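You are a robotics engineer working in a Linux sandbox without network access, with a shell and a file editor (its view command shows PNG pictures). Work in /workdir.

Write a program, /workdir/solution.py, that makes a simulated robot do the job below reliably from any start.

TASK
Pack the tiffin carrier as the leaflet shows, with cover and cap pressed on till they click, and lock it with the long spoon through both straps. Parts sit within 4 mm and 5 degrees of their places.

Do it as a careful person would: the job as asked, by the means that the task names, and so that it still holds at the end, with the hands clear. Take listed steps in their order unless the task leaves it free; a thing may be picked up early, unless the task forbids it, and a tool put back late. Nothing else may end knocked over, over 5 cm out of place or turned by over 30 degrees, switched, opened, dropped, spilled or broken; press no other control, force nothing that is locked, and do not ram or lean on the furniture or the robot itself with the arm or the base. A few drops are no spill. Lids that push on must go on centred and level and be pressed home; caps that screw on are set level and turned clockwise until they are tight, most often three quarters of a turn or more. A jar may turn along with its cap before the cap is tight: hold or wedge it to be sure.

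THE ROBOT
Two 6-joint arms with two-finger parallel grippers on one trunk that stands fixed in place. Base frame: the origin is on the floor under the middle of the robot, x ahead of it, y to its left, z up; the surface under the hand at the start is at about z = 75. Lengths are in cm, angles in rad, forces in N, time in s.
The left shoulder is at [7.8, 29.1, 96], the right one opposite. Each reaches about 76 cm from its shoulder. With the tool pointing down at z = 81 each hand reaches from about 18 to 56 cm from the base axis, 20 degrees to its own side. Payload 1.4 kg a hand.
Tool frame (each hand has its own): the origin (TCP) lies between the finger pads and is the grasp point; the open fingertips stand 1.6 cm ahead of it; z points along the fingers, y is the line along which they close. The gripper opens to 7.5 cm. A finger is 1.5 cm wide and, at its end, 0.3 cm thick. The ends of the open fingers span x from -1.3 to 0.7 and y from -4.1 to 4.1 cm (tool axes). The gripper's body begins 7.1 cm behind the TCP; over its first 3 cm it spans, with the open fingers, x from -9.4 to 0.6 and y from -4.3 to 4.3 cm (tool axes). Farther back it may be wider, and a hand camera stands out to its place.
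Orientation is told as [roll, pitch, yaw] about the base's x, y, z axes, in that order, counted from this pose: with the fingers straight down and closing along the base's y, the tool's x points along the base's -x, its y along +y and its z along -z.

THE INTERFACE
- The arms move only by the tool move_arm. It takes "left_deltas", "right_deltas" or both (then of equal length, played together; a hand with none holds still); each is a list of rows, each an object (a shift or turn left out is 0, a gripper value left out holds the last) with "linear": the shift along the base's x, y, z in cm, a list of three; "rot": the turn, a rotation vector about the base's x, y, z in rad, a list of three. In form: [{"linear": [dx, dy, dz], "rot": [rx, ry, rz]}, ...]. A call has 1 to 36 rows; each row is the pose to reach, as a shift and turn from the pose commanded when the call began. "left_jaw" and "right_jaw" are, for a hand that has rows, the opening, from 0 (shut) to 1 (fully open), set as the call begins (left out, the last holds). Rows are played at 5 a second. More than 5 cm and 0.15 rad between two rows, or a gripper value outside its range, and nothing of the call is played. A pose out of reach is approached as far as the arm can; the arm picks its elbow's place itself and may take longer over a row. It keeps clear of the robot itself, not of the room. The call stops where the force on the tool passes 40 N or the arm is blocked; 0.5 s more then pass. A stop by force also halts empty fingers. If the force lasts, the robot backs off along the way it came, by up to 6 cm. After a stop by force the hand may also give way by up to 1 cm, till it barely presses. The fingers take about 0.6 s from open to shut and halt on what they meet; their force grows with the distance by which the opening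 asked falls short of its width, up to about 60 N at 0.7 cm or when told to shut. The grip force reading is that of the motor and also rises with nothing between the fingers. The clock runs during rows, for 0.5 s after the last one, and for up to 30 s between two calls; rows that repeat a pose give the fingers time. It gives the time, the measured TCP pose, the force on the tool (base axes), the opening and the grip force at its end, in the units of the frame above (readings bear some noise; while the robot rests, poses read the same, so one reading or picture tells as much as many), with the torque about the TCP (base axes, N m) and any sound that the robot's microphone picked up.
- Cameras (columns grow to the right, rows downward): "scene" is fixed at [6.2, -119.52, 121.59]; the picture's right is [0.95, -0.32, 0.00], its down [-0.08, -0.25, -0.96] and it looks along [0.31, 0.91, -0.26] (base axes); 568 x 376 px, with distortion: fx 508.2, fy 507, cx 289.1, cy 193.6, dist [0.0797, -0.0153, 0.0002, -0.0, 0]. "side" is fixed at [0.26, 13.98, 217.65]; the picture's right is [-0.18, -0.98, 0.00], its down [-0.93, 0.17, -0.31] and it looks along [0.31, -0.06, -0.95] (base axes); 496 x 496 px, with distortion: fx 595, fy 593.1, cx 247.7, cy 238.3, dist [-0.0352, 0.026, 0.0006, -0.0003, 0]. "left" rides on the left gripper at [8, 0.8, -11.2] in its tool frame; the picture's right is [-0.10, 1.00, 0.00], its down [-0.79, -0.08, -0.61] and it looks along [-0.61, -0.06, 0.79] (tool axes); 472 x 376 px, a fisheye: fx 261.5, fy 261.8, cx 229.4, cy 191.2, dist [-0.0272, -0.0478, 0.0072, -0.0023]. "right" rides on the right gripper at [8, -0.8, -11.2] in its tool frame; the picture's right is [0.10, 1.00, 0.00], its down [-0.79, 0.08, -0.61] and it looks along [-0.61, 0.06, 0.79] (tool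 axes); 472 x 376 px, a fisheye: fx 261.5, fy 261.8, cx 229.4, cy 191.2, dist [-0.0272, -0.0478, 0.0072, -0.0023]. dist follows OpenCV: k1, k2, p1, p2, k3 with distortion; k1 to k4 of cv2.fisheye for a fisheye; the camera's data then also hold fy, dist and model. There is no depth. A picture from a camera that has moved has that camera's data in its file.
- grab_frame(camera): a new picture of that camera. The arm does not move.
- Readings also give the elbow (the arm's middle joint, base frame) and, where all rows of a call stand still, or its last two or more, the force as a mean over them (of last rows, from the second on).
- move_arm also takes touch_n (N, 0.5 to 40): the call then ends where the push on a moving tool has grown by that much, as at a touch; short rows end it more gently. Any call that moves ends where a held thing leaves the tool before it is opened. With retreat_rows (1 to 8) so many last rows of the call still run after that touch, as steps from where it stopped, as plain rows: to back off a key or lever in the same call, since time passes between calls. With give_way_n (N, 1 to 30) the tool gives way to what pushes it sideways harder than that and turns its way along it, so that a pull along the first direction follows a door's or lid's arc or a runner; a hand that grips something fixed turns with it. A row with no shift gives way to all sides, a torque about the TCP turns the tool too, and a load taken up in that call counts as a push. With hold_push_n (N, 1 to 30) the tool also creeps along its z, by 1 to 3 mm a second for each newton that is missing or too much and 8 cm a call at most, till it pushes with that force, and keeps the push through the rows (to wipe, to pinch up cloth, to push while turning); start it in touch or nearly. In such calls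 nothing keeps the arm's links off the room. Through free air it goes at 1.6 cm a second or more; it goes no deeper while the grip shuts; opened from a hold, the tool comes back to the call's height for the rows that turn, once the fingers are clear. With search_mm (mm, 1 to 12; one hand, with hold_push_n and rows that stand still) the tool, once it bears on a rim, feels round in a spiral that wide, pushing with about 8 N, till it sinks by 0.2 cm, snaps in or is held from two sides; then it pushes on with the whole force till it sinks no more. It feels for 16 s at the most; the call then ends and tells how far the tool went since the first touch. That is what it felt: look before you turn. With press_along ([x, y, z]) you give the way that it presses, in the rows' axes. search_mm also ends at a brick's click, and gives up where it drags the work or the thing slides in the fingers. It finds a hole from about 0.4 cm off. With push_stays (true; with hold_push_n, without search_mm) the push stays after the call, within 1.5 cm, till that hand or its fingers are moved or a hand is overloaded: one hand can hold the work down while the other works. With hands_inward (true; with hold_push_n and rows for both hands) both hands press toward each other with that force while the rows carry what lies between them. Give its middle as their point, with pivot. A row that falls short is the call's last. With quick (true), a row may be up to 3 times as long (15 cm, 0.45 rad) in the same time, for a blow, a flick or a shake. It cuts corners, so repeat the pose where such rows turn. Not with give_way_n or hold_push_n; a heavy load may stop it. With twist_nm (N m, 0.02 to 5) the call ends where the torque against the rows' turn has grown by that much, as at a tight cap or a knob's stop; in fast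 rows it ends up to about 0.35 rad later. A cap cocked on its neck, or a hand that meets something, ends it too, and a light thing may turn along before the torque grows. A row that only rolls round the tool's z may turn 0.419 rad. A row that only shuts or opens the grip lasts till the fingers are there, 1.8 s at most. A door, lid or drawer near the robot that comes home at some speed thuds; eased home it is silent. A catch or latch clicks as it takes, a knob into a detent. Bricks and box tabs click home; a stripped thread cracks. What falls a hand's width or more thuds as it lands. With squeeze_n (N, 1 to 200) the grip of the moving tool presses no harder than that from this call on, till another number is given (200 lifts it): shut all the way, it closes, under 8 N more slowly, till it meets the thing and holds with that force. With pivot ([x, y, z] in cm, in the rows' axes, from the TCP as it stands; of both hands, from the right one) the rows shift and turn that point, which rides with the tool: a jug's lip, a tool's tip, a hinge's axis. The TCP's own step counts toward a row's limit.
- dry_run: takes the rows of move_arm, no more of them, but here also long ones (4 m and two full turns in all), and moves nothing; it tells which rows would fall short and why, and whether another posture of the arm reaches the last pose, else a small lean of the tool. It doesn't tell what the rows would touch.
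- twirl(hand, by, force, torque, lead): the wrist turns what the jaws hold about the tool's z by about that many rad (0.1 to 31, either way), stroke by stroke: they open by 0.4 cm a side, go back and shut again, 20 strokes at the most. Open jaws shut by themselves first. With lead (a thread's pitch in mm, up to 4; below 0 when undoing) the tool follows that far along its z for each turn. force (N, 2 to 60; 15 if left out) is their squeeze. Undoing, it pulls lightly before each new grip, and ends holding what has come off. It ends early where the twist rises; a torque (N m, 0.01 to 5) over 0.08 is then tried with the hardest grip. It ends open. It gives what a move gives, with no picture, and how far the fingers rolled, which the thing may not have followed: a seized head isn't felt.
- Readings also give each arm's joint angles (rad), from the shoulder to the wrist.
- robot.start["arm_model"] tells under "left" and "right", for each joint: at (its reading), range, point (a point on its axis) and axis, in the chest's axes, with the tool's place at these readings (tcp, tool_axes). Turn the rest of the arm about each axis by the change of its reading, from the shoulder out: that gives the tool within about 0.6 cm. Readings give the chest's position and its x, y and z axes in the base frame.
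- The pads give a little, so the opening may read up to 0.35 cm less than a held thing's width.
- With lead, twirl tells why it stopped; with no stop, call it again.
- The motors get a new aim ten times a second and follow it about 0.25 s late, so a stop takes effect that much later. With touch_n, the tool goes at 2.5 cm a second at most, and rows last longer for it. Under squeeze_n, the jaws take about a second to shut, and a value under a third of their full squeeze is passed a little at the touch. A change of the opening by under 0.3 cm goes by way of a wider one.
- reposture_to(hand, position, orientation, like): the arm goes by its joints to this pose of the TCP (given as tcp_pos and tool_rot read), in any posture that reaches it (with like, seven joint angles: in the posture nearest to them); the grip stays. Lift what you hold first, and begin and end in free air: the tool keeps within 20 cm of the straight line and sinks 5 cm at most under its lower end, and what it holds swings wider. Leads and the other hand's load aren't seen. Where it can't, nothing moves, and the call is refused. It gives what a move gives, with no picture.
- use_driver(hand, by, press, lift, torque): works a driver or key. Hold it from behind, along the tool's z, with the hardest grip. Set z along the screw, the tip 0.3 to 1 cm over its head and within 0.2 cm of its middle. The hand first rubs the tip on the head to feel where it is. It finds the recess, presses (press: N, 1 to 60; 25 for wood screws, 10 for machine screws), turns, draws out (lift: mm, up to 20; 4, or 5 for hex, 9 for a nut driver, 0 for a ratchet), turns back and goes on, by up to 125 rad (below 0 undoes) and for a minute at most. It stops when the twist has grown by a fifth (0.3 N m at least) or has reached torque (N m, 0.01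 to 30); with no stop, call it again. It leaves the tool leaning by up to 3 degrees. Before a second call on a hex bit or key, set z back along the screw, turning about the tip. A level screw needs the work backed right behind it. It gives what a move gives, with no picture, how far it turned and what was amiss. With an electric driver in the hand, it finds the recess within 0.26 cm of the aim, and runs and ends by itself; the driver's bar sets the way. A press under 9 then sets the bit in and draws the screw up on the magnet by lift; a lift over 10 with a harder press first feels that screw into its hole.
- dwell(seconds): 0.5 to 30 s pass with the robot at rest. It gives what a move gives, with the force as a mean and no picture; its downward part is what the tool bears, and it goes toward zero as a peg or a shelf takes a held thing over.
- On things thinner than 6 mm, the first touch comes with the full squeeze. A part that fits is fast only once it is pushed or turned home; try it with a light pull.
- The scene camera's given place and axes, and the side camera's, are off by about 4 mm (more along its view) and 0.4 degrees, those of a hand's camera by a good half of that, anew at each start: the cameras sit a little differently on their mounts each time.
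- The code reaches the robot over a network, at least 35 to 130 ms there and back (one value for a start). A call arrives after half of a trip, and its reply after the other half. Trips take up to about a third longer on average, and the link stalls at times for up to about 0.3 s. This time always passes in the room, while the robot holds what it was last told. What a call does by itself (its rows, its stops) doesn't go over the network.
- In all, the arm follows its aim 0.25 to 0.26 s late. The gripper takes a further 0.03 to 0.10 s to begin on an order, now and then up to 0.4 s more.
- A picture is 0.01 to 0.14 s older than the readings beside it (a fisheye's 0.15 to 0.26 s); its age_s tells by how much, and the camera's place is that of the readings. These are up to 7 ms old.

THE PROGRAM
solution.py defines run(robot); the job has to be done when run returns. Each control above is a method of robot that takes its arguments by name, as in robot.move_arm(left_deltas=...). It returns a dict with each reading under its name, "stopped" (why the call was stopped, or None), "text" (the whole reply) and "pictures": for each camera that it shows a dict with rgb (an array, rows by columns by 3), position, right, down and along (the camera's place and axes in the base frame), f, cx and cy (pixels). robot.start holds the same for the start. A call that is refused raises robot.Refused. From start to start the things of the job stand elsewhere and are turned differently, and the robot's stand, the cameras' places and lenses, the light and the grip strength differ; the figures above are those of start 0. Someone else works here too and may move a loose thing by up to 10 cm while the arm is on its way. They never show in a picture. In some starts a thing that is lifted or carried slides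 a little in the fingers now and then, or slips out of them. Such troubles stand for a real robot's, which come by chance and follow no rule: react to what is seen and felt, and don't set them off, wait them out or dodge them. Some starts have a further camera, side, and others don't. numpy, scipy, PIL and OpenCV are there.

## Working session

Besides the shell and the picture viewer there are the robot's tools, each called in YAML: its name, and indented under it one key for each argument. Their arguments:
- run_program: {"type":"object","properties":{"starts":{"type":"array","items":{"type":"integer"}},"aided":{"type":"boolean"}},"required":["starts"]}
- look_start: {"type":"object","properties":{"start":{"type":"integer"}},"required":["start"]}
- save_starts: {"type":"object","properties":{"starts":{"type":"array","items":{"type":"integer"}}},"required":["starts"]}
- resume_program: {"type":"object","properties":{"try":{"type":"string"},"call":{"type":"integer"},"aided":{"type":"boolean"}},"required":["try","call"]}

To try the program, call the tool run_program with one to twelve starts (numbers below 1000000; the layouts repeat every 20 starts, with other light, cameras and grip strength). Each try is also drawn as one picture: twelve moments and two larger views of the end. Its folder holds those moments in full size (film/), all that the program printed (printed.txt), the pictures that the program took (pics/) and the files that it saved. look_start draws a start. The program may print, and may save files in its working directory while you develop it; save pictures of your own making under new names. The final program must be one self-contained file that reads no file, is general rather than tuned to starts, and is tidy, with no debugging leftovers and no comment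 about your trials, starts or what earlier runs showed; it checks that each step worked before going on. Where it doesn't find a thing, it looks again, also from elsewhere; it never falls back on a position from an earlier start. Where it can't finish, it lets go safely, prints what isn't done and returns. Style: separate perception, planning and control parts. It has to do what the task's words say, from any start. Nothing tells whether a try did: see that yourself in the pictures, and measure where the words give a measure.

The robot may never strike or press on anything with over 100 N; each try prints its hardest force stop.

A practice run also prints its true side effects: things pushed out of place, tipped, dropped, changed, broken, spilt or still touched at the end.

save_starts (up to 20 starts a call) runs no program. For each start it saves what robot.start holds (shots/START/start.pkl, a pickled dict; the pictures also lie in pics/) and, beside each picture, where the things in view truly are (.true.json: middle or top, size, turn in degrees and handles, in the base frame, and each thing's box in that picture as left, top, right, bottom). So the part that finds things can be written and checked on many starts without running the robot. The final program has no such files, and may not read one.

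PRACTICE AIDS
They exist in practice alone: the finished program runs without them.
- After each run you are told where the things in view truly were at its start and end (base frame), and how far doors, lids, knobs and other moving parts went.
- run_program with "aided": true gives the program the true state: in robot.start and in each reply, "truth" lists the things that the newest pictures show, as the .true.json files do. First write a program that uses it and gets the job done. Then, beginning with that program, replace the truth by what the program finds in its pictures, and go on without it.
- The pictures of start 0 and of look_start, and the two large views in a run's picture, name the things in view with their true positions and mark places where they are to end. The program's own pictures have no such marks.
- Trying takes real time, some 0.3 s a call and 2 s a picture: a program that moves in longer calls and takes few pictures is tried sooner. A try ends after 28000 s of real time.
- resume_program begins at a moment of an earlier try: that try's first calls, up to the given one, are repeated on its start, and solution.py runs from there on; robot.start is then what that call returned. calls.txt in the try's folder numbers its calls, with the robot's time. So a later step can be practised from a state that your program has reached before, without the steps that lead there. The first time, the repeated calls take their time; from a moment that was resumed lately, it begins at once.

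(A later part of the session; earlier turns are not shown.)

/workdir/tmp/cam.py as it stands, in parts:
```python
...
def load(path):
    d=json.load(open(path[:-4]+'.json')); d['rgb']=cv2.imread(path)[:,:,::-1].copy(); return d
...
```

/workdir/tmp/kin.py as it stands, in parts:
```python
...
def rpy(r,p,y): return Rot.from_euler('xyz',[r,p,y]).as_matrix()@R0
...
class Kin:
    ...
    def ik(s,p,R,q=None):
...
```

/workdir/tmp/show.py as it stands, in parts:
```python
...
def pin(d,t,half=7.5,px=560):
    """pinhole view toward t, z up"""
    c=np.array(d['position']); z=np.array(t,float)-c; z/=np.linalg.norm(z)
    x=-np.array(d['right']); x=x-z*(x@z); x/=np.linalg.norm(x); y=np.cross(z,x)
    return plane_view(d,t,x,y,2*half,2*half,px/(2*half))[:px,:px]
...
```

```bash
cd /workdir; cat > tmp/fr.py <<'E'
import sys; sys.path.insert(0,'/workdir/tmp')
from kin import *
import pickle
np.set_printoptions(precision=1,suppress=True,linewidth=170)
for st in (0,5,9):
    S,log,moves=pickle.load(open(f'runs/007_start{st}/log.pkl','rb'))
    for hand in ('left','right'):
        K=Kin(S,hand); D=[];E=[];FE=[];Q=[]
        prev=None
        for h,p,R,r in moves:
            if h!=hand: continue
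            qr=np.array(r[h+'_joint angles'])[J]
            pr=np.array(r[h+'_tcp_pos']); Rr=rpy(*r[h+'_tool_rot'])
            qc=K.ik(p,R,qr)[0]; qm=K.ik(pr,Rr,qr)[0]
            if prev is not None: D.append(qc-prev); E.append(qm-qc); FE.append(qm-qr); Q.append(qc)
            prev=qc
        D=np.array(D)*1e3;E=np.array(E)*1e3;FE=np.array(FE)*1e3
        print(st,hand,'fk mismatch',FE.mean(0),FE.std(0))
        n=22
        print('  +',np.array([E[:n][D[:n,j]>30,j].mean() for j in range(6)]),np.array([E[:n][D[:n,j]>30,j].std() for j in range(6)]))
        print('  -',np.array([E[:n][D[:n,j]<-30,j].mean() for j in range(6)]),np.array([E[:n][D[:n,j]<-30,j].std() for j in range(6)]))
        if st==0 and hand=='right':
            for d,e in list(zip(D,E))[-37:]: print('    ',d,e)
print(moves[-1][3]['truth'][:1] if 'truth' in moves[-1][3] else None)
E
python3 tmp/fr.py
```

```text
0 left fk mismatch [ 0.1  0.  -0.1 -0.1 -0.2 -0. ] [0.7 0.8 1.4 1.3 0.7 0.8]
  + [ -5.  -16.2  -4.2  -9.4  -5.7  -8.6] [1.  4.5 6.8 4.2 2.2 2.8]
  - [ 3.5  7.7 12.9  8.4  7.   5.1] [2.1 9.3 8.8 3.9 4.4 3. ]
0 right fk mismatch [-0.3 -0.2  0.1  0.7  0.  -0.5] [0.7 1.  1.2 1.2 0.9 1.1]
  + [ -6.6 -13.6  -1.1  -9.9  -8.6 -10.3] [2.3 4.9 8.3 3.5 2.  2.5]
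  - [ 4.4  6.7 16.4  2.6  4.6  7. ] [ 3.  10.7  6.9  6.6  3.5  3.8]
     [  23.4 -196.6  285.7 -308.9 -247.8 -103.1] [ -8.6  14.3 -10.7  10.1   3.3   4.7]
     [-2.9  6.7 -8.8  2.7 -0.9 -2.8] [-5.2  8.5 -2.5  7.9  4.9  7.8]
     [-2.9  6.8 -8.9  2.7 -0.9 -2.8] [-3.1  2.8  4.9  6.1  5.   7.9]
     [-2.8  6.8 -8.9  2.8 -0.9 -2.8] [-3.6 -4.1  9.7  2.9  3.8  4. ]
     [-2.8  6.8 -9.   2.8 -0.9 -2.7] [-1.2 -7.8 10.6  0.3  6.2  7.4]
     [-2.8  6.9 -9.1  2.9 -0.9 -2.7] [ 0.8 -9.3  9.9 -2.8  6.6  6.8]
     [ 2.8 -6.9  9.1 -2.9  0.9  2.7] [-1.2 -2.9  0.5  1.1  5.3  2.9]
     [ 2.8 -6.8  9.  -2.8  0.9  2.7] [-1.9  3.4 -5.   3.1  4.9  2.5]
     [ 2.8 -6.8  9.  -2.8  0.9  2.8] [-2.7  9.1 -9.1  5.6  4.4 -0.1]
     [ 2.9 -6.8  8.9 -2.7  0.9  2.8] [-6.4 15.  -6.8  7.8  2.  -4. ]
     [ 2.9 -6.7  8.8 -2.7  0.9  2.8] [ -6.1  18.5 -10.6   8.2   3.7  -5.6]
     [ 2.9 -6.7  8.7 -2.6  0.9  2.8] [-6.3 14.3 -9.5 10.3  1.5 -8.4]
     [ 2.9 -6.7  8.6 -2.6  1.   2.9] [ -6.4  16.9 -10.3   9.3  -1.4 -10.4]
     [ 4.6  3.9 -4.9 -0.   1.5  4.5] [ -7.8  12.8  -6.    9.4  -1.9 -11.8]
     [ 4.6  4.  -5.   0.   1.5  4.4] [ -8.    8.3  -0.5   7.5  -2.6 -11.8]
     [ 4.5  4.  -5.   0.1  1.5  4.4] [-5.8  4.7  3.8  7.1 -3.  -7.9]
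     [ 4.5  4.  -5.1  0.1  1.5  4.4] [ -6.    0.5   9.1   7.6  -5.4 -10.3]
     [ 4.5  4.1 -5.2  0.1  1.5  4.3] [ -6.   -4.5  14.7   5.8  -7.5 -10. ]
     [-4.5 -4.1  5.2 -0.1 -1.5 -4.3] [-2.2 -0.5  9.2  6.5 -6.2 -6.3]
     [-4.5 -4.   5.1 -0.1 -1.5 -4.4] [ 0.3  3.7  4.2  6.3 -4.7 -1.9]
     [-4.5 -4.   5.  -0.1 -1.5 -4.4] [ 2.1  8.3 -2.   6.6 -2.9  3.6]
     [-4.6 -4.   5.  -0.  -1.5 -4.4] [ 6.  12.2 -6.9  6.7 -1.6  7.5]
     [-4.6 -3.9  4.9  0.  -1.5 -4.5] [ 6.1 11.3 -4.4  3.8  0.5  8.8]
     [-4.6 -3.9  4.9  0.1 -1.5 -4.5] [ 5.  12.6 -6.7  4.5  1.   7.8]
     [-4.7 -3.8  4.8  0.1 -1.5 -4.5] [ 5.4 13.5 -8.5  5.8  4.   8.1]
     [-0.  -0.4 -7.4  7.8 -0.   0. ] [ 4.  15.3 -3.  -0.   1.9  6.4]
     [ 0.  -0.4 -7.5  7.8  0.   0. ] [ 2.6 15.9  4.1 -4.6  0.9  4.4]
     [ 0.  -0.3 -7.6  7.9  0.   0. ] [ 2.9 15.6  9.2 -6.7  2.5  6. ]
     [-0.  -0.2 -7.6  7.9 -0.   0. ] [ 3.  12.6 11.4 -8.2  2.2  6.6]
     [-0.  -0.2 -7.7  7.9  0.  -0. ] [ 2.2 11.4 14.1 -9.6  2.   5.8]
     [-0.   0.2  7.7 -7.9 -0.  -0. ] [ 2.2 11.2  6.1 -1.3  2.   5.8]
     [-0.   0.2  7.6 -7.9 -0.  -0. ] [ 1.  11.8 -2.4  7.6  2.4  2.6]
     [-0.   0.3  7.6 -7.9 -0.  -0. ] [ 0.6 11.6 -5.8  9.   1.9  2.7]
     [-0.   0.4  7.5 -7.8 -0.  -0. ] [ 2.2 10.  -4.  10.1  3.6  3.9]
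     [-0.   0.4  7.4 -7.8 -0.   0. ] [ 1.1 10.1 -7.9  9.5  2.7  3.9]
     [-0.   0.5  7.3 -7.8  0.  -0. ] [  1.1  10.  -10.4  12.2   2.7   3.9]
     [-0.   0.5  7.3 -7.8 -0.  -0. ] [ 0.3  9.8 -9.4 11.6  2.4  3.1]
5 left fk mismatch [ 0.2 -0.2  0.4 -0.2 -0.2 -0.1] [0.7 0.9 0.7 0.8 0.8 0.9]
  + [ -4.8 -10.3 -10.   -6.8  -6.1  -5.5] [1.6 2.9 4.1 3.5 2.  3. ]
  - [ 3.3 11.9  9.5  4.2  6.7  6.7] [2.1 6.  4.4 6.2 2.6 2.9]
5 right fk mismatch [ 0.  -0.1  0.6 -0.6  0.2 -0.1] [0.7 0.8 1.2 1.  0.9 0.8]
  + [ -3.6 -11.2  -5.7  -5.6  -6.7  -6. ] [2.4 2.6 7.7 2.8 1.8 4.8]
  - [ 3.8 12.   9.5  4.1  5.6  7.5] [2.2 8.2 5.8 7.7 3.5 3.3]
9 left fk mismatch [ 0.3  0.4 -1.2  0.4  0.2 -0.1] [0.9 0.7 1.1 1.1 1.  1. ]
  + [-3.2 -8.4 -5.8 -6.5 -6.2 -7.7] [2.6 4.9 8.  5.4 3.8 2.9]
  - [ 4.  12.1 10.3  3.1  8.8  8.2] [1.8 5.3 6.3 4.5 2.  3. ]
9 right fk mismatch [-0.2  0.3 -0.4  0.4 -0.2 -0.4] [0.8 0.8 1.2 1.1 1.1 0.9]
  + [-4.5 -9.8 -4.6 -6.4 -6.7 -9.1] [1.9 2.5 7.6 3.2 6.3 2.4]
  - [ 3.8 10.1 10.2  3.4  6.5  7.8] [2.8 4.9 4.6 7.6 4.6 3.4]
[{'name': 'carrier frame', 'centre': [52.3, -13.0, 82.6], 'size': [11.6, 10.0, 15.2], 'yaw': 12.0, 'tilt': 0, 'foot_top_z': [75.0, 90.2]}]
```

```bash
mkdir -p /workdir/src; cd /workdir; cat > src/a_geometry.py <<'E'
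import numpy as np
import cv2
from scipy.spatial import ConvexHull
from scipy.spatial.transform import Rotation

# ======================================================================================
# Geometry: poses are 4x4 matrices, twists are (shift, turn) in the pose's own axes.
# ======================================================================================

X, Y, Z = np.eye(3)
TOOL_DOWN = np.diag([-1.0, 1.0, -1.0])


def unit(v):
    return v / (np.linalg.norm(v, axis=-1, keepdims=True) + 1e-12)


def skew(v):
    return np.array([[0, -v[2], v[1]], [v[2], 0, -v[0]], [-v[1], v[0], 0]])


def turn(w):
    angle = float(np.sqrt(np.dot(w, w)))
    if angle < 1e-12:
        return np.eye(3)
    k = skew(np.asarray(w) / angle)
    return np.eye(3) + np.sin(angle) * k + (1 - np.cos(angle)) * k @ k


def turn_of(R):
    v = 0.5 * np.array([R[2, 1] - R[1, 2], R[0, 2] - R[2, 0], R[1, 0] - R[0, 1]])
    sin, cos = float(np.sqrt(v @ v)), 0.5 * (np.trace(R) - 1)
    if cos < -0.9:
        return Rotation.from_matrix(R).as_rotvec()
    return v if sin < 1e-9 else v * (np.arctan2(sin, cos) / sin)


def pose(position=(0, 0, 0), R=None):
    T = np.eye(4)
    T[:3, 3] = position
    if R is not None:
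        T[:3, :3] = R
    return T


def upright(position, yaw):
    return pose(position, turn(Z * yaw))


def inverse(T):
    return pose(-T[:3, :3].T @ T[:3, 3], T[:3, :3].T)


def apply(T, points):
    return np.asarray(points, float) @ T[:3, :3].T + T[:3, 3]


def twisted(T, twist):
    return T @ pose(twist[:3], turn(twist[3:]))


def twist_between(A, B):
    D = inverse(A) @ B
    return np.concatenate([D[:3, 3], turn_of(D[:3, :3])])


def adjoint(T):
    R = T[:3, :3]
    A = np.zeros((6, 6))
    A[:3, :3] = A[3:, 3:] = R
    A[:3, 3:] = skew(T[:3, 3]) @ R
    return A


def shifted(T, shift):
    return pose(T[:3, 3] + shift, T[:3, :3])


def blend(A, B, s):
    w = turn_of(B[:3, :3] @ A[:3, :3].T)
    return pose(A[:3, 3] + s * (B[:3, 3] - A[:3, 3]), turn(s * w) @ A[:3, :3])


def yaw_of(T):
    return float(np.arctan2(T[1, 0], T[0, 0]))


def tilt_of(T):
    return float(np.arccos(np.clip(T[2, 2], -1, 1)))


def wrap(angle, period=2 * np.pi):
    return (angle + period / 2) % period - period / 2


def tool_axes(yaw, lean=0.0, roll=0.0):
    """Fingers down, then leaning toward the heading 'yaw' about the closing line."""
    return turn(Z * yaw) @ turn(-Y * lean) @ turn(X * roll) @ TOOL_DOWN


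def ring(radius, z, count):
    a = (np.arange(count) + 0.5) * (2 * np.pi / count)
    return np.stack([radius * np.cos(a), radius * np.sin(a), np.full(count, float(z))], -1)


def corners(xs, ys, zs):
    return np.array([[x, y, z] for x in xs for y in ys for z in zs], float)


E
cat > src/b_shapes.py <<'E'
# ======================================================================================
# Perception 1: the shapes of the parts, as solids that hide and as edges that show.
# ======================================================================================

ANY, DARK, ORANGE, GREEN, BLUE, RED, YELLOW, WOOD = range(8)


class Wall:
    """Thin upright tube."""

    def __init__(self, radius, low, high):
        self.radius, self.low, self.high = radius, low, high

    def hides(self, points, eye):
        d = eye - points
        a = (d[:, :2] ** 2).sum(1) + 1e-12
        b = (points[:, :2] * d[:, :2]).sum(1)
        square = b * b - a * ((points[:, :2] ** 2).sum(1) - self.radius ** 2)
        root = np.sqrt(np.maximum(square, 0))
        hit = np.zeros(len(points), bool)
        for t in ((-b - root) / a, (-b + root) / a):
            z = points[:, 2] + t * d[:, 2]
            hit |= (square > 0) & (t > 0.004) & (t < 1) & (z > self.low) & (z < self.high)
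        return hit


class Disc:
    def __init__(self, radius, z):
        self.radius, self.z = radius, z

    def hides(self, points, eye):
        d = eye - points
        t = (self.z - points[:, 2]) / (d[:, 2] + 1e-12)
        at = points[:, :2] + t[:, None] * d[:, :2]
        return (t > 0.004) & (t < 1) & ((at ** 2).sum(1) < self.radius ** 2)


class Block:
    """Convex solid."""

    def __init__(self, points):
        self.points = np.asarray(points, float)
        self.hull = ConvexHull(self.points)
        self.planes = np.unique(np.round(self.hull.equations, 6), axis=0)

    def hides(self, points, eye):
        start = points @ self.planes[:, :3].T + self.planes[:, 3] + 0.02
        slope = (eye - points) @ self.planes[:, :3].T + 1e-12
        t = -start / slope
        enter = np.maximum(np.where(slope < 0, t, 0).max(1), 0)
        leave = np.minimum(np.where(slope > 0, t, 1).min(1), 1)
        return enter < leave

    def edges(self):
        """Each sharp edge with the outward normals of its two faces."""
        hull = self.hull
        for i, simplex in enumerate(hull.simplices):
            for k, j in enumerate(hull.neighbors[i]):
                if j > i and hull.equations[i, :3] @ hull.equations[j, :3] < 0.995:
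                    a, b = self.points[np.delete(simplex, k)]
                    yield a, b, hull.equations[i, :3], hull.equations[j, :3]


class Edges:
    """Points on edges, each with its direction, its outward side, colour, weight and group."""

    def __init__(self, points, along, outward, colour=ANY, weight=1.0, group=0):
        n = len(points)
        self.points = points
        self.along = np.broadcast_to(along, (n, 3))
        self.outward = np.broadcast_to(outward, (n, 3))
        self.colour, self.weight, self.group = (np.broadcast_to(v, n) for v in (colour, weight, group))

    def fields(self):
        return self.points, self.along, self.outward, self.colour, self.weight, self.group

    def __getitem__(self, keep):
        return Edges(*(f[keep] for f in self.fields()))

    def __len__(self):
        return len(self.points)

    @staticmethod
    def join(parts):
        return Edges(*(np.concatenate(f) for f in zip(*(p.fields() for p in parts))))


def spaced(a, b, step, margin=0.12):
    a, b = np.asarray(a, float), np.asarray(b, float)
    length = np.linalg.norm(b - a)
    count = max(1, int(round(length / step)))
    inner = max(length - 2 * margin, 0.2 * length) / length
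    s = 0.5 + ((np.arange(count) + 0.5) / count - 0.5) * inner
    return a + s[:, None] * (b - a)


def circle(radius, z, count, side=None, **style):
    """A round edge; with side 'near' or 'far', only the half that faces the eye or not."""
    out = ring(1, 0, count)
    edges = Edges(ring(radius, z, count), np.cross(Z, out), out, **style)
    if side is None:
        return lambda eye: edges
    sign = 1 if side == 'near' else -1
    return lambda eye: edges[sign * (out @ eye - radius) > 0.03 * np.linalg.norm(eye)]


def wire(points, along, radius, **style):
    """Both outlines of a round wire."""
    def seen(eye):
        out = unit(np.cross(along, eye - points))
        return Edges.join([Edges(points + s * radius * out, along, s * out, **style) for s in (1, -1)])
    return seen


def hoop(radius, z, thickness, count, **style):
    return wire(ring(radius, z, count), np.cross(Z, ring(1, 0, count)), thickness, **style)


def flanks(radius, low, high, count, **style):
    """The two upright outlines of a cylinder."""
    def seen(eye):
        spread = np.arccos(min(1.0, radius / (np.hypot(eye[0], eye[1]) + 1e-9)))
        parts = []
        for a in np.arctan2(eye[1], eye[0]) + np.array([spread, -spread]):
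            out = np.array([np.cos(a), np.sin(a), 0])
            points = radius * out + np.linspace(low, high, count)[:, None] * Z
            parts.append(Edges(points, Z, out, **style))
        return Edges.join(parts)[np.full(2 * count, spread > 0.6)]
    return seen


def ellipsoid(centre, radii, count, **style):
    centre, radii = np.asarray(centre, float), np.asarray(radii, float)

    def seen(eye):
        e = (eye - centre) / radii
        u = unit(np.cross(e, X + 0.3 * Y))
        v = unit(np.cross(e, u))
        c = ring(1, 0, count)
        on = e / (e @ e) + np.sqrt(1 - 1 / (e @ e)) * (c[:, :1] * u + c[:, 1:2] * v)
        return Edges(centre + on * radii, unit((c[:, :1] * v - c[:, 1:2] * u) * radii), unit(on / radii), **style)
    return seen


def facets(edges, step, crease=0.4, keep=None, hole=False, weight=1.0, **style):
    """Edges between flat faces: outlines count fully, creases between two lit faces less."""
    rows = [(p, unit(b - a), n, m) for a, b, n, m in edges for p in spaced(a, b, step)]
    points, along, first, second = (np.array(c) for c in zip(*rows))
    if keep is not None:
        chosen = keep(points)
        points, along, first, second = points[chosen], along[chosen], first[chosen], second[chosen]

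    def seen(eye):
        ray = unit(eye - points)
        f, g = (ray * first).sum(1), (ray * second).sum(1)
        outline, fold = f * g < 0, np.minimum(f, g) > (0.3 if hole else 0.35)
        weights = weight * np.where(outline, 1.0, crease)
        return Edges(points, along, first + second, weight=weights, **style)[outline | (fold & (crease > 0))]
    return seen


def hole_edges(points, axis):
    """The two mouths of a square hole that runs along an axis."""
    for a, b, n, m in Block(points).edges():
        if abs(unit(b - a) @ axis) < 0.5:
            yield (a, b, n, -m) if abs(n @ axis) > 0.5 else (a, b, -n, m)


class Shape:
    def __init__(self, outlines, solids):
        self.outlines, self.solids = outlines, solids

    def hides(self, points, eye):
        hidden = np.zeros(len(points), bool)
        for solid in self.solids:
            hidden |= solid.hides(points, eye)
        return hidden

    def edges(self, eye):
        edges = Edges.join([outline(eye) for outline in self.outlines])
        return edges[~self.hides(edges.points, eye)]


E
cat > src/c_models.py <<'E'
G = dict(rim_r=4.63, rim_z=3.85, rim_t=0.17, wall_r=4.7, foot_z=0.05,
         ear_out=6.2, ear_half=1.25, ear_lo=2.9, ear_hi=3.3, slot_in=5.35, slot_out=5.95, slot_half=1.0,
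         lid_r=4.8, lid_z=0.45, lear_lo=0.3, lear_hi=0.7, bar_z=3.55, bar_t=0.35, bar_half=2.3, bar_flat=1.3, leg_z=2.4, dome=1.1,
         base_r=5.0, base_z=0.3, strap_in=5.5, strap_out=5.8, strap_half=0.8, strap_top=15.2, strap_sh=14.4, strap_tip=0.35,
         eye_lo=13.5, eye_hi=14.1, eye_half=0.475,
         cover_r=4.45, cover_z=0.2, knob_r=0.85, knob_z=1.4, cap_r=2.1, cap_z=1.0, pot_r=1.8, pot_z=2.6, pot_in=1.62,
         sp_tip=-8.95, sp_sh=-8.1, sp_tiph=0.15, sp_half=0.4, sp_lo=-0.1, sp_hi=0.15, bowl_x=6.8, bowl_a=2.15, bowl_b=1.5, bowl_c=0.35, bowl_z=0.0,
         dal_r=4.0, dal_z=2.2, ring_r=2.1, ring_z=0.45, ring_t=0.1)
BODY, EARS, WALL = 0, 1, 2


def ears(low, high):
    outlines, solids = [], []
    for s in (1, -1):
        xs = lambda a, b: (s * a, s * b)
        half, slot = G['ear_half'], G['slot_half']
        whole = Block(corners(xs(4.5, G['ear_out']), (-half, half), (low, high)))
        outlines.append(facets(whole.edges(), 0.3, keep=lambda p: np.abs(p[:, 0]) > 4.95, weight=0.7, group=EARS))
        gap = corners(xs(G['slot_in'], G['slot_out']), (-slot, slot), (low, high))
        outlines.append(facets(hole_edges(gap, Z), 0.3, crease=1.0, hole=True, weight=0.7, group=EARS))
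        solids += [Block(corners(xs(4.6, G['slot_in']), (-half, half), (low, high))),
                   Block(corners(xs(G['slot_out'], G['ear_out']), (-half, half), (low, high)))]
        solids += [Block(corners(xs(4.7, G['ear_out']), (t * slot, t * half), (low, high))) for t in (1, -1)]
    return outlines, solids


def tin_shape(colour):
    outlines, solids = ears(G['ear_lo'], G['ear_hi'])
    outlines += [hoop(G['rim_r'], G['rim_z'], G['rim_t'], 64, colour=DARK),
                 circle(G['wall_r'], G['foot_z'], 56, 'near', colour=colour, weight=0.6, group=WALL),
                 flanks(G['wall_r'], 0.5, 2.6, 5, colour=colour, weight=0.6, group=WALL)]
    return Shape(outlines, solids + [Wall(G['wall_r'] - 0.06, 0, G['rim_z'] - 0.15), Disc(4.6, 0.2)])


def lid_shape():
    outlines, solids = ears(G['lear_lo'], G['lear_hi'])
    rim = circle(G['lid_r'], G['lid_z'], 80, colour=BLUE)(Z)
    rim = rim[np.abs(rim.points[:, 1]) > 1.5]
    outlines += [lambda eye: rim,
                 wire(spaced((0, -G['bar_flat'], G['bar_z']), (0, G['bar_flat'], G['bar_z']), 0.3), Y, G['bar_t'], group=WALL)]
    outlines += [wire(spaced((0, s * G['bar_half'], 1.5), (0, s * G['bar_half'], G['leg_z']), 0.3), Z, G['bar_t'], weight=0.4, group=WALL) for s in (1, -1)]
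    solids += [Disc(G['lid_r'] - 0.05, G['lid_z']), Disc(3.2, G['dome'] - 0.25),
               Block(corners((-0.24, 0.24), (-2.2, 2.2), (G['bar_z'] - 0.24, G['bar_z'] + 0.24)))]
    return Shape(outlines, solids)


def frame_shape():
    top = circle(G['base_r'], G['base_z'], 72)(Z)
    foot = circle(G['base_r'], 0, 72, 'near', weight=0.5)
    top = top[np.abs(top.points[:, 1]) > 1.0]
    outlines, solids = [lambda eye: top, foot], [Disc(G['base_r'] - 0.05, G['base_z'])]
    for s in (1, -1):
        xs, half, eye = (s * G['strap_in'], s * G['strap_out']), G['strap_half'], G['eye_half']
        tip = corners(xs, (-G['strap_tip'], G['strap_tip']), (G['strap_top'],))
        whole = Block(np.vstack([corners(xs, (-half, half), (0, G['strap_sh'])), tip]))
        outlines += [facets(whole.edges(), 0.55, keep=lambda p: (p[:, 2] > 0.4) & (p[:, 2] < 13), group=WALL),
                     facets(whole.edges(), 0.22, keep=lambda p: p[:, 2] >= 13, group=EARS),
                     facets(hole_edges(corners(xs, (-eye, eye), (G['eye_lo'], G['eye_hi'])), X), 0.22, crease=0.7, hole=True, group=EARS)]
        solids += [Block(corners(xs, (-half, half), (0, G['eye_lo']))),
                   Block(np.vstack([corners(xs, (-half, half), (G['eye_hi'], G['strap_sh'])), tip]))]
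        solids += [Block(corners(xs, (t * eye, t * half), (13, 14.3))) for t in (1, -1)]
    return Shape(outlines, solids)


def can(radius, low, high, count, **style):
    return [circle(radius, high, count, 'far', **style), circle(radius, low, count, 'near', **style),
            flanks(radius, low + 0.25, high - 0.25, 3, **style)]


def cover_shape():
    outlines = can(G['knob_r'], G['cover_z'], G['knob_z'], 24, colour=GREEN)
    outlines.append(circle(G['cover_r'], G['cover_z'], 64, group=WALL))
    return Shape(outlines, [Disc(G['cover_r'] - 0.05, G['cover_z'] - 0.02), Wall(G['knob_r'] - 0.05, 0, G['knob_z']), Disc(G['knob_r'] - 0.05, G['knob_z'])])


def cap_shape():
    outlines = can(G['cap_r'], 0, G['cap_z'], 48, colour=ORANGE)
    outlines.append(circle(G['cap_r'], G['cap_z'], 48, 'near', weight=0.4, group=WALL))
    return Shape(outlines, [Wall(G['cap_r'] - 0.05, 0, G['cap_z']), Disc(G['cap_r'] - 0.05, G['cap_z'])])


def pot_shape():
    outlines = can(G['pot_r'], 0, G['pot_z'], 36, weight=0.5, group=WALL)
    outlines.append(circle(G['pot_in'], G['pot_z'], 44, colour=RED))
    return Shape(outlines, [Wall(G['pot_r'] - 0.05, 0, G['pot_z'] - 0.1), Disc(1.6, 2.0)])


def spoon_shape():
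    zs, half = (G['sp_lo'], G['sp_hi']), G['sp_half']
    stem = Block(np.vstack([corners((G['sp_sh'], 4.8), (-half, half), zs), corners((G['sp_tip'],), (-G['sp_tiph'], G['sp_tiph']), zs)]))
    outlines = [facets(stem.edges(), 0.45, keep=lambda p: (p[:, 0] < 4.4) & (p[:, 0] > G['sp_sh'])),
                facets(stem.edges(), 0.2, keep=lambda p: p[:, 0] <= G['sp_sh'], group=EARS),
                ellipsoid((G['bowl_x'], 0, G['bowl_z']), (G['bowl_a'], G['bowl_b'], G['bowl_c']), 36, group=WALL)]
    bowl = np.vstack([ring(0.93, 0, 12), Z * 0.9, -Z * 0.9]) * (G['bowl_a'], G['bowl_b'], G['bowl_c']) + (G['bowl_x'], 0, G['bowl_z'])
    return Shape(outlines, [stem, Block(bowl)])


def board_shape():
    slab = Block(corners((-16, 16), (-11.5, 11.5), (0, 0.8)))
    return Shape([facets(slab.edges(), 1.0, crease=0, colour=WOOD)], [slab])


def all_shapes():
    return {'frame': frame_shape(), 'dal': tin_shape(GREEN), 'rice': tin_shape(YELLOW), 'bread': tin_shape(RED),
            'lid': lid_shape(), 'cover': cover_shape(), 'cap': cap_shape(), 'pot': pot_shape(), 'spoon': spoon_shape(),
            'board1': board_shape(), 'board2': board_shape()}


def hand_solids(opening):
    """The gripper in its own axes, a little larger than it is."""
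    solids = [Block(corners((-9.5, 0.8), (-4.5, 4.5), (-10.2, -6.9))), Block(corners((-7.4, -1.4), (-3, 3), (-22, -10)))]
    for s in (1, -1):
        inner = opening / 2 - 0.12
        solids.append(Block(np.vstack([corners((-0.7, 0.9), (s * inner, s * (inner + 0.6)), (1.8,)),
                                       corners((-7.6, 0.9), (s * inner, s * (inner + 2.7)), (-5.2,)),
                                       corners((-9.5, 0.9), (s * inner, s * (inner + 3.3)), (-8.5,))])))
    return solids


E
cat > src/d_fit.py <<'E'
# ======================================================================================
# Perception 2: pictures, and fitting a shape's edges to a picture.
# ======================================================================================

def colour_levels(rgb):
    """How much each pixel is of each named colour; axis -1 follows ANY, DARK, ORANGE and so on."""
    log = np.log(np.maximum(rgb, 0) + 12.0)
    r, g, b = log[..., 0], log[..., 1], log[..., 2]
    return np.stack([0 * r, -(r + g) / 2, r - 0.6 * g - 0.4 * b, g - r, b - r, r - g, 1.6 * g - 0.6 * r - b, r - b], -1)


class Picture:
    def __init__(self, camera, data):
        self.camera = camera
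        self.raw = np.asarray(data['rgb'], np.float32)
        self.rgb = cv2.GaussianBlur(self.raw, (0, 0), 0.55)
        self.focal = np.array([data['f'], data.get('fy', data['f'])], float)
        self.centre = np.array([data['cx'], data['cy']], float)
        self.dist = np.concatenate([np.asarray(data.get('dist', []), float), np.zeros(5)])
        self.fisheye = data.get('model') == 'fisheye'
        u, _, v = np.linalg.svd(np.array([data['right'], data['down'], data['along']], float).T)
        self.given = pose(data['position'], u @ v)
        grain = np.linalg.norm(self.rgb[:, 2:] - self.rgb[:, :-2], axis=-1)[self.rgb[:, 1:-1].min(-1) > 40]
        self.noise = max(0.4, 0.3 * float(np.percentile(grain, 35))) if grain.size else 1.0

    def project(self, points):
        x, y, z = points[..., 0], points[..., 1], points[..., 2]
        k = self.dist
        if self.fisheye:
            r = np.hypot(x, y) + 1e-9
            angle = np.minimum(np.arctan2(r, z), 1.25)
            t = angle * angle
            scale = angle * (1 + t * (k[0] + t * (k[1] + t * (k[2] + t * k[3])))) / r
            a, b = x * scale, y * scale
        else:
            z = np.maximum(z, 1e-3)
            a, b = np.clip(x / z, -1.2, 1.2), np.clip(y / z, -1.2, 1.2)
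            t = a * a + b * b
            scale = 1 + t * (k[0] + t * (k[1] + t * k[4]))
            a, b = (a * scale + 2 * k[2] * a * b + k[3] * (t + 2 * a * a),
                    b * scale + k[2] * (t + 2 * b * b) + 2 * k[3] * a * b)
        return np.stack([a, b], -1) * self.focal + self.centre

    def holds(self, pixels, margin=4):
        height, width = self.rgb.shape[:2]
        inside = (pixels > margin).all(-1) & (pixels[..., 0] < width - 1 - margin) & (pixels[..., 1] < height - 1 - margin)
        if self.fisheye:
            inside &= np.linalg.norm((pixels - self.centre) / self.focal, axis=-1) < 0.9
        return inside

    def sample(self, pixels, image=None):
        image = self.rgb if image is None else image
        flat = np.ascontiguousarray(pixels.reshape(pixels.shape[0], -1, 2), np.float32)
        values = cv2.remap(image, flat, None, cv2.INTER_CUBIC, borderMode=cv2.BORDER_REPLICATE)
        return values.reshape(pixels.shape[:-1] + image.shape[2:])


class Scan:
    """The edges that a picture shows across each edge point of a shape, within some pixels."""
    STEP, KEPT, CLUTTER = 0.5, 5, 0.12

    def __init__(self, picture, edges, relative, reach):
        at = apply(relative, edges.points)
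        pixels = picture.project(at)
        slope = np.stack([(picture.project(at + 0.01 * axis) - pixels) / 0.01 for axis in relative[:3, :3].T], -1)
        tangent = np.einsum('nij,nj->ni', slope, edges.along)
        scale = np.linalg.norm(slope, axis=(1, 2)) / np.sqrt(2)
        usable = picture.holds(pixels) & (np.linalg.norm(tangent, axis=1) > 0.22 * scale)
        self.edges, self.pixels, slope = edges[usable], pixels[usable], slope[usable]
        self.count = len(self.edges)
        if self.count < 6:
            self.count = 0
            return
        tangent = unit(tangent[usable])
        normal = tangent[:, ::-1] * (1, -1)
        pull = np.einsum('nij,ni->nj', slope, normal)
        side = np.where((pull * self.edges.outward).sum(1) < 0, -1.0, 1.0)[:, None]
        self.normal, pull = normal * side, pull * side
        self.jacobian = np.hstack([pull, np.cross(self.edges.points, pull)])
        self.weight = self.edges.weight * min(1.0, float(np.median(scale[usable])) / 9.0)
        self._find(picture, tangent, reach)

    def _find(self, picture, tangent, reach):
        offsets = np.arange(-reach - 2.5, reach + 2.6, self.STEP)
        lines = self.pixels[:, None] + offsets[None, :, None] * self.normal[:, None]
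        profile = sum(picture.sample(lines + t * tangent[:, None]) for t in (-1.3, 0, 1.3)) / 3
        size = np.linalg.norm(profile[:, 5:-3] - profile[:, 3:-5], axis=-1)
        levels = np.take_along_axis(colour_levels(profile), self.edges.colour[:, None, None], -1)[..., 0]
        drop = levels[:, 1:-7] - levels[:, 7:-1]
        fitting = np.where(self.edges.colour[:, None] == ANY, 1.0, np.clip(drop / 0.12, 0, 1))
        left, middle, right = size[:, :-2], size[:, 1:-1], size[:, 2:]
        ratio = (middle / (2.2 * picture.noise)) ** 3
        contrast = middle / (profile[:, 5:-5].mean(-1) + 25)
        strength = ratio / (1 + ratio) * contrast / (contrast + 0.05) * fitting[:, 1:-1]
        strength = np.where((middle >= left) & (middle > right), strength, 0)
        place = offsets[5:-5] + self.STEP * 0.5 * (left - right) / np.minimum(left - 2 * middle + right, -1e-6)
        best = np.argsort(-strength, axis=1)[:, :max(self.KEPT, int(reach * 0.6))]
        self.strength = np.take_along_axis(strength, best, 1)
        self.place = np.where(self.strength > 0, np.take_along_axis(place, best, 1), 99.0)

    def match(self, shifts, width):
        """For shifts (..., points): the support that each found edge gives each point."""
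        return self.strength * np.exp(-0.5 * ((shifts[..., None] - self.place) / width) ** 2)

    def score(self, support):
        return (np.log1p(support.sum(-1) / self.CLUTTER) * self.weight).sum(-1)

    def climb(self, twists, mean, stiffness, widths):
        """Moves each trial twist uphill; returns the twists, their scores and their information."""
        for width in widths:
            support = self.match(twists @ self.jacobian.T, width)
            total = support.sum(-1)
            target = (support * self.place).sum(-1) / (total + 1e-12)
            trust = TRUST * self.weight * total / (total + self.CLUTTER) / width ** 2
            information = (self.jacobian.T * trust[:, None]) @ self.jacobian
            force = (trust * target) @ self.jacobian + stiffness @ mean
            twists = np.linalg.solve(information + stiffness, force[..., None])[..., 0]
        off = twists - mean
        scores = TRUST * self.score(self.match(twists @ self.jacobian.T, widths[-1])) - 0.5 * ((off @ stiffness) * off).sum(1)
        return twists, scores, information

    def promising(self, mean, spread, reach, rng, count):
        """The best of many twists drawn from the prior."""
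        draws = rng.standard_normal((2500, 6)) * rng.uniform(0.4, 1.3, (2500, 1))
        twists = mean + draws @ np.linalg.cholesky(spread + 1e-12 * np.eye(6)).T
        grid = np.arange(-reach - 4, reach + 4.1, self.STEP)
        table = np.log1p(self.match(grid[:, None] + np.zeros(self.count), 1.0 + reach / 16).sum(-1) / self.CLUTTER) * self.weight
        index = np.clip(np.rint((twists @ self.jacobian.T - grid[0]) / self.STEP), 0, len(grid) - 1).astype(int)
        scores = TRUST * table[index, np.arange(self.count)].sum(1) - 0.25 * (draws ** 2).sum(1)
        return np.vstack([mean, twists[np.argsort(-scores)[:count]]])


TRUST = 0.5


class Fit:
    """A shape's pose in a camera's axes, what the picture tells of it, and how well its edges agree."""

    def __init__(self, relative, information, scan, twist, score):
        self.relative, self.information, self.scan, self.score = relative, information, scan, score
        self.hits = np.minimum(scan.match(scan.jacobian @ twist, 0.75).max(-1) / 0.55, 1)
        self.count = scan.count

    def share(self, group=None):
        chosen = np.ones(self.count, bool) if group is None else self.scan.edges.group == group
        weight = self.scan.edges.weight[chosen]
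        return float((self.hits[chosen] * weight).sum() / (weight.sum() + 2.0))


def fit_shape(picture, shape, expected, spread, hidden=None):
    """Finds the shape near its expected pose; spread is the covariance of a twist of that pose."""
    def scan_at(relative, reach):
        edges = shape.edges(inverse(relative)[:3, 3])
        if hidden is not None:
            edges = edges[~hidden(apply(relative, edges.points))]
        return Scan(picture, edges, relative, reach)

    stiffness = np.linalg.inv(spread + 1e-10 * np.eye(6))
    scan = scan_at(expected, 3)
    if not scan.count:
        return None
    sway = np.sqrt(((scan.jacobian @ spread) * scan.jacobian).sum(1))
    reach = int(np.clip(2.8 * np.percentile(sway, 85) + 2, 3, 26))
    rng = np.random.default_rng(0)
    relative = expected
    for reach, count in ([(reach, 24), (6, 8)] if reach > 8 else [(reach, 12)]) + [(3, 0)]:
        scan = scan_at(relative, reach)
        if not scan.count:
            return None
        mean = twist_between(relative, expected)
        if count == 0:
            trials, widths = np.zeros((1, 6)), (0.8, 0.6, 0.5, 0.5, 0.5)
        elif relative is expected:
            trials, widths = scan.promising(mean, spread, reach, rng, count), (2.2, 1.8, 1.4, 1.1, 0.9, 0.7, 0.7)[reach < 6:]
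        else:
            near = np.linalg.inv(stiffness + scan.jacobian.T @ scan.jacobian / (scan.count * 1.5))
            trials, widths = scan.promising(np.zeros(6), near, reach, rng, count), (1.4, 1.1, 0.9, 0.7, 0.7)
        twists, scores, information = scan.climb(trials, mean, stiffness, widths)
        best = int(np.argmax(scores))
        relative = twisted(relative, twists[best])
    return Fit(relative, information[best], scan, twists[best], float(scores[best]))


E
cat > tmp/dev.py <<'E'
import sys,glob,pickle,json,time,os
_src=''.join(open(f).read() for f in sorted(glob.glob('/workdir/src/*.py')))
open('/workdir/tmp/_all.py','w').write(_src)
exec(compile(_src,'/workdir/tmp/_all.py','exec'))
np.set_printoptions(precision=2,suppress=True,linewidth=170)
NAMES={'carrier frame':'frame','dal tin':'dal','rice tin':'rice','bread tin':'bread','carrier lid':'lid','dal cover':'cover','pot cap':'cap','pickle pot':'pot','locking spoon':'spoon','first tiffin board':'board1','second tiffin board':'board2'}
def true_poses(things):
    out={}
    for t in things:
        n=NAMES.get(t['name'])
        if n is None: continue
        c=np.array(t['centre'],float)
        if n.startswith('board'): c[2]=75
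        elif n=='spoon': c[2]=76.95
        else: c[2]-=t['size'][2]/2
        out[n]=(upright(c,np.radians(t['yaw'])),t.get('tilt',0))
    return out
def truth_of(start):
    th=[]
    for f in glob.glob(f'/workdir/shots/{start%20}/pics/*.true.json'): th+=json.load(open(f))['things']
    d=true_poses(th)
    if start%20==9: d['board1']=(upright([50.8,11,75],-np.pi/2),0)
    return d
def draw(pic,fits,k=3,crop=False,flip=True,size=None):
    im=cv2.resize(np.clip(pic.raw*1.15,0,255).astype(np.uint8),None,fx=k,fy=k,interpolation=cv2.INTER_CUBIC); A=[]
    for f in fits:
        if f is None: continue
        px=pic.project(apply(f.relative,f.scan.edges.points)); A.append(px)
        for p,h in zip(px,f.hits):
            cv2.circle(im,tuple(int(v) for v in np.rint(((p+.5)*k-.5)*8)),8 if k<5 else 10,(0,255,0) if h>0.5 else (255,0,0),-1,cv2.LINE_AA,3)
    if crop and A:
        A=np.vstack(A); c=(A.min(0)+A.max(0))/2; h=(A.max(0)-A.min(0)).max()/2+8
        lo=np.maximum(((c-h)*k).astype(int),0); hi=((c+h)*k).astype(int); im=im[lo[1]:hi[1],lo[0]:hi[0]]
    if size: s=size/max(im.shape[:2]); im=cv2.resize(im,None,fx=s,fy=s,interpolation=cv2.INTER_AREA)
    return im[::-1,::-1].copy() if flip and pic.fisheye else im
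def grid(ims,n,path='/workdir/tmp/a.jpg'):
    ims=list(ims)
    h=max(i.shape[0] for i in ims); w=max(i.shape[1] for i in ims)
    ims=[np.pad(i,((0,h-i.shape[0]),(0,w-i.shape[1]),(0,0))) for i in ims]
    while len(ims)%n: ims.append(np.zeros_like(ims[0]))
    cv2.imwrite(path,np.vstack([np.hstack(ims[i:i+n]) for i in range(0,len(ims),n)])[:,:,::-1],[cv2.IMWRITE_JPEG_QUALITY,92])
def label(im,t):
    im=np.ascontiguousarray(im); cv2.putText(im,t,(4,16),0,0.5,(0,0,0),3); cv2.putText(im,t,(4,16),0,0.5,(255,255,0),1); return im
def read_tool(r,h): return pose(r[h+'_tcp_pos'],Rotation.from_euler('xyz',r[h+'_tool_rot']).as_matrix()@TOOL_DOWN)
E
cat > tmp/t1.py <<'E'
from dev import *
S=all_shapes(); tr=truth_of(0)
log=pickle.load(open('/workdir/runs/005_start0/log.pkl','rb'))
ims=[]
for k,(n,t,h,d,r) in enumerate(log):
    if n=='frame' or k in(10,11): continue
    pic=Picture(h,d); T=tr[n][0]; M=inverse(pic.given)@T
    sp=np.diag(np.array([.5,.5,.3,.05,.05,.05])**2)
    t0=time.time(); f=fit_shape(pic,S[n],M,sp)
    D=twist_between(M,f.relative)
    print(n,D[:3],np.degrees(D[3:]),'%.2f %.2f %.2f'%(f.share(0),f.share(1),f.share(2)),f.count,'%.2f'%(time.time()-t0),'%.2f'%pic.noise)
    if k%3!=1: ims.append(draw(pic,[f],5,True,size=480))
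grid(ims,4)
E
cd tmp; python3 t1.py
```

```text
rice [ 0.45 -0.13  0.07] [ 0.5  -1.64  0.93] 0.90 0.76 0.00 188 0.04 0.93
rice [ 0.36 -0.08 -0.4 ] [ 0.43 -1.55  1.01] 0.87 0.66 0.41 198 0.04 0.93
rice [ 0.54 -0.07 -0.39] [-0.62 -2.04  0.88] 0.87 0.74 0.66 238 0.04 1.07
lid [ 0.33  0.58 -0.2 ] [ 1.45  4.5  -0.63] 0.97 0.89 0.65 165 0.03 0.99
lid [ 0.41  0.26 -0.76] [1.   0.06 0.05] 0.93 0.81 0.72 182 0.03 0.93
lid [ 0.39  0.58 -0.61] [ 1.58 -0.73 -0.31] 0.95 0.87 0.79 147 0.02 1.06
spoon [-0.45 -0.07 -0.35] [ 1.41 -2.65 -0.24] 0.79 0.75 0.92 99 0.02 0.84
spoon [-0.36 -0.09 -0.45] [ 0.48 -1.25  0.22] 0.67 0.82 0.88 131 0.02 0.86
spoon [-0.53 -0.21 -0.71] [2.01 0.21 0.45] 0.78 0.83 0.86 79 0.01 1.11
cover [-0.23  0.23 -0.01] [0.46 1.71 0.  ] 0.92 0.00 0.92 86 0.01 0.93
dal [-0.55 -0.02  0.19] [0.2  1.34 2.42] 0.70 0.86 0.00 209 0.03 0.58
dal [-0.68 -0.02 -0.48] [-2.32 -0.93  1.58] 0.78 0.83 0.51 244 0.03 0.62
dal [-1.05  0.07 -0.32] [-2.93  1.23  1.48] 0.83 0.68 0.60 242 0.03 0.65
bread [0.15 0.56 0.28] [0.94 0.8  3.05] 0.80 0.90 0.00 209 0.03 0.62
bread [-0.04  0.45 -0.51] [2.21 1.58 2.1 ] 0.73 0.78 0.36 241 0.03 0.59
bread [ 0.17  0.35 -0.32] [3.14 0.25 3.31] 0.75 0.63 0.41 235 0.03 0.57
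pot [-0.35  0.78 -0.01] [-0.1   0.38  0.  ] 0.93 0.00 0.74 84 0.01 0.47
pot [-0.32  0.57 -0.47] [-0.85  2.01  0.  ] 0.96 0.00 0.61 86 0.01 0.48
pot [-0.24  0.45 -0.12] [-0.78  1.71 -0.01] 0.96 0.00 0.32 85 0.01 0.42
cap [-0.37  0.33 -0.54] [-2.16  3.67 -0.  ] 0.95 0.00 0.78 69 0.01 0.46
cap [-0.2   0.55 -0.88] [-2.69  3.14 -0.  ] 0.96 0.00 0.78 74 0.01 0.51
cap [-0.21  0.89 -0.8 ] [-2.65  2.04 -0.  ] 0.94 0.00 0.80 74 0.01 0.54
```

View /workdir/tmp/a.jpg

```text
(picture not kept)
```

```bash
cd /workdir/tmp; cat > t2.py <<'E'
from dev import *
import dev
S=all_shapes(); tr=truth_of(0)
G.update(bar_z=3.5,bar_half=2.1)
data={}
def add(n,pic,T,sp):
    M=inverse(pic.given)@T; f=fit_shape(pic,S[n],M,np.diag(np.array(sp)**2))
    if f: data.setdefault({'dal':'tin','rice':'tin','bread':'tin'}.get(n,n),[]).append([n,pic,f.relative])
for k,(n,t,h,d,r) in enumerate(pickle.load(open('/workdir/runs/005_start0/log.pkl','rb'))):
    if n=='frame': continue
    T=tr[n][0]
    if k in(10,11): T=upright([32.2,7.2,75],0)
    add(n,Picture(h,d),T,[.5,.5,.3,.05,.05,.05])
for n,t,h,d,r in pickle.load(open('/workdir/runs/006_start3/log.pkl','rb'))[:7]:
    add('frame',Picture(h,d),truth_of(3)['frame'][0],[.4,.4,.3,.03,.03,.03])
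MK={'dal':lambda:tin_shape(GREEN),'rice':lambda:tin_shape(YELLOW),'bread':lambda:tin_shape(RED),'lid':lid_shape,'frame':frame_shape,'cover':cover_shape,'cap':cap_shape,'pot':pot_shape,'spoon':spoon_shape}
def total(kind,keep=False):
    s=0; sh={}; F=[]
    for d in data[kind]:
        if d[0] not in sh: sh[d[0]]=MK[d[0]]()
        f=fit_shape(d[1],sh[d[0]],d[2],np.diag(np.array([.1,.1,.1,.02,.02,.02])**2))
        s+=f.score/f.scan.weight.sum(); F.append(f)
        if keep: d[2]=f.relative
    return (s/len(data[kind]),F) if keep else s/len(data[kind])
P={'tin':'ear_hi ear_lo ear_out slot_in slot_out slot_half ear_half rim_t wall_r foot_z'.split(),
'lid':'lear_hi lear_lo bar_z bar_t bar_half'.split(),
'frame':'strap_in strap_out strap_half strap_sh strap_tip eye_lo eye_hi eye_half base_z base_r'.split(),
'cover':'knob_r knob_z'.split(),'cap':['cap_z'],'pot':['pot_in','pot_z'],
'spoon':'sp_sh sp_tiph sp_half sp_lo sp_hi bowl_x bowl_a bowl_b bowl_c'.split()}
if __name__=='__main__':
  ims=[]
  for kind in sys.argv[1:]:
    for step in (0.12,0.06,0.03):
        for p in P[kind]:
            v=G[p]; c=[]
            for d in (-2,-1,0,1,2): G[p]=v+d*step; c.append(total(kind) if not(p=='sp_tiph' and G[p]<0.02) and G['sp_hi']-G['sp_lo']>0.05 else 0)
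            G[p]=round(v+(np.argmax(c)-2)*step,3); s,F=total(kind,True)
    print(kind,round(s,3),{p:float(G[p]) for p in P[kind]},flush=True)
    ims+=[draw(d[1],[f],5,True,size=480) for d,f in zip(data[kind],F)][1:][:7 if kind=='frame' else 2]
  grid(ims,4,f'/workdir/tmp/{sys.argv[1]}.jpg')
E
export OMP_NUM_THREADS=1 OPENBLAS_NUM_THREADS=1; (python3 t2.py tin cover cap pot &  python3 t2.py frame lid spoon; wait)
```

```text
tin 0.841 {'ear_hi': 3.15, 'ear_lo': 3.14, 'ear_out': 5.96, 'slot_in': 5.38, 'slot_out': 5.98, 'slot_half': 1.0, 'ear_half': 1.01, 'rim_t': 0.11, 'wall_r': 4.37, 'foot_z': -0.25}
cover 0.974 {'knob_r': 0.88, 'knob_z': 1.16}
cap 0.938 {'cap_z': 1.0}
pot 0.887 {'pot_in': 1.62, 'pot_z': 2.42}
frame 0.767 {'strap_in': 5.53, 'strap_out': 5.8, 'strap_half': 0.8, 'strap_sh': 14.43, 'strap_tip': 0.35, 'eye_lo': 13.5, 'eye_hi': 14.1, 'eye_half': 0.505, 'base_z': 0.09, 'base_r': 4.97}
lid 0.962 {'lear_hi': 0.67, 'lear_lo': 0.6, 'bar_z': 3.2, 'bar_t': 0.08, 'bar_half': 2.1}
spoon 0.913 {'sp_sh': -8.1, 'sp_tiph': 0.18, 'sp_half': 0.28, 'sp_lo': -0.4, 'sp_hi': 0.15, 'bowl_x': 6.74, 'bowl_a': 2.15, 'bowl_b': 1.53, 'bowl_c': 0.23}
```

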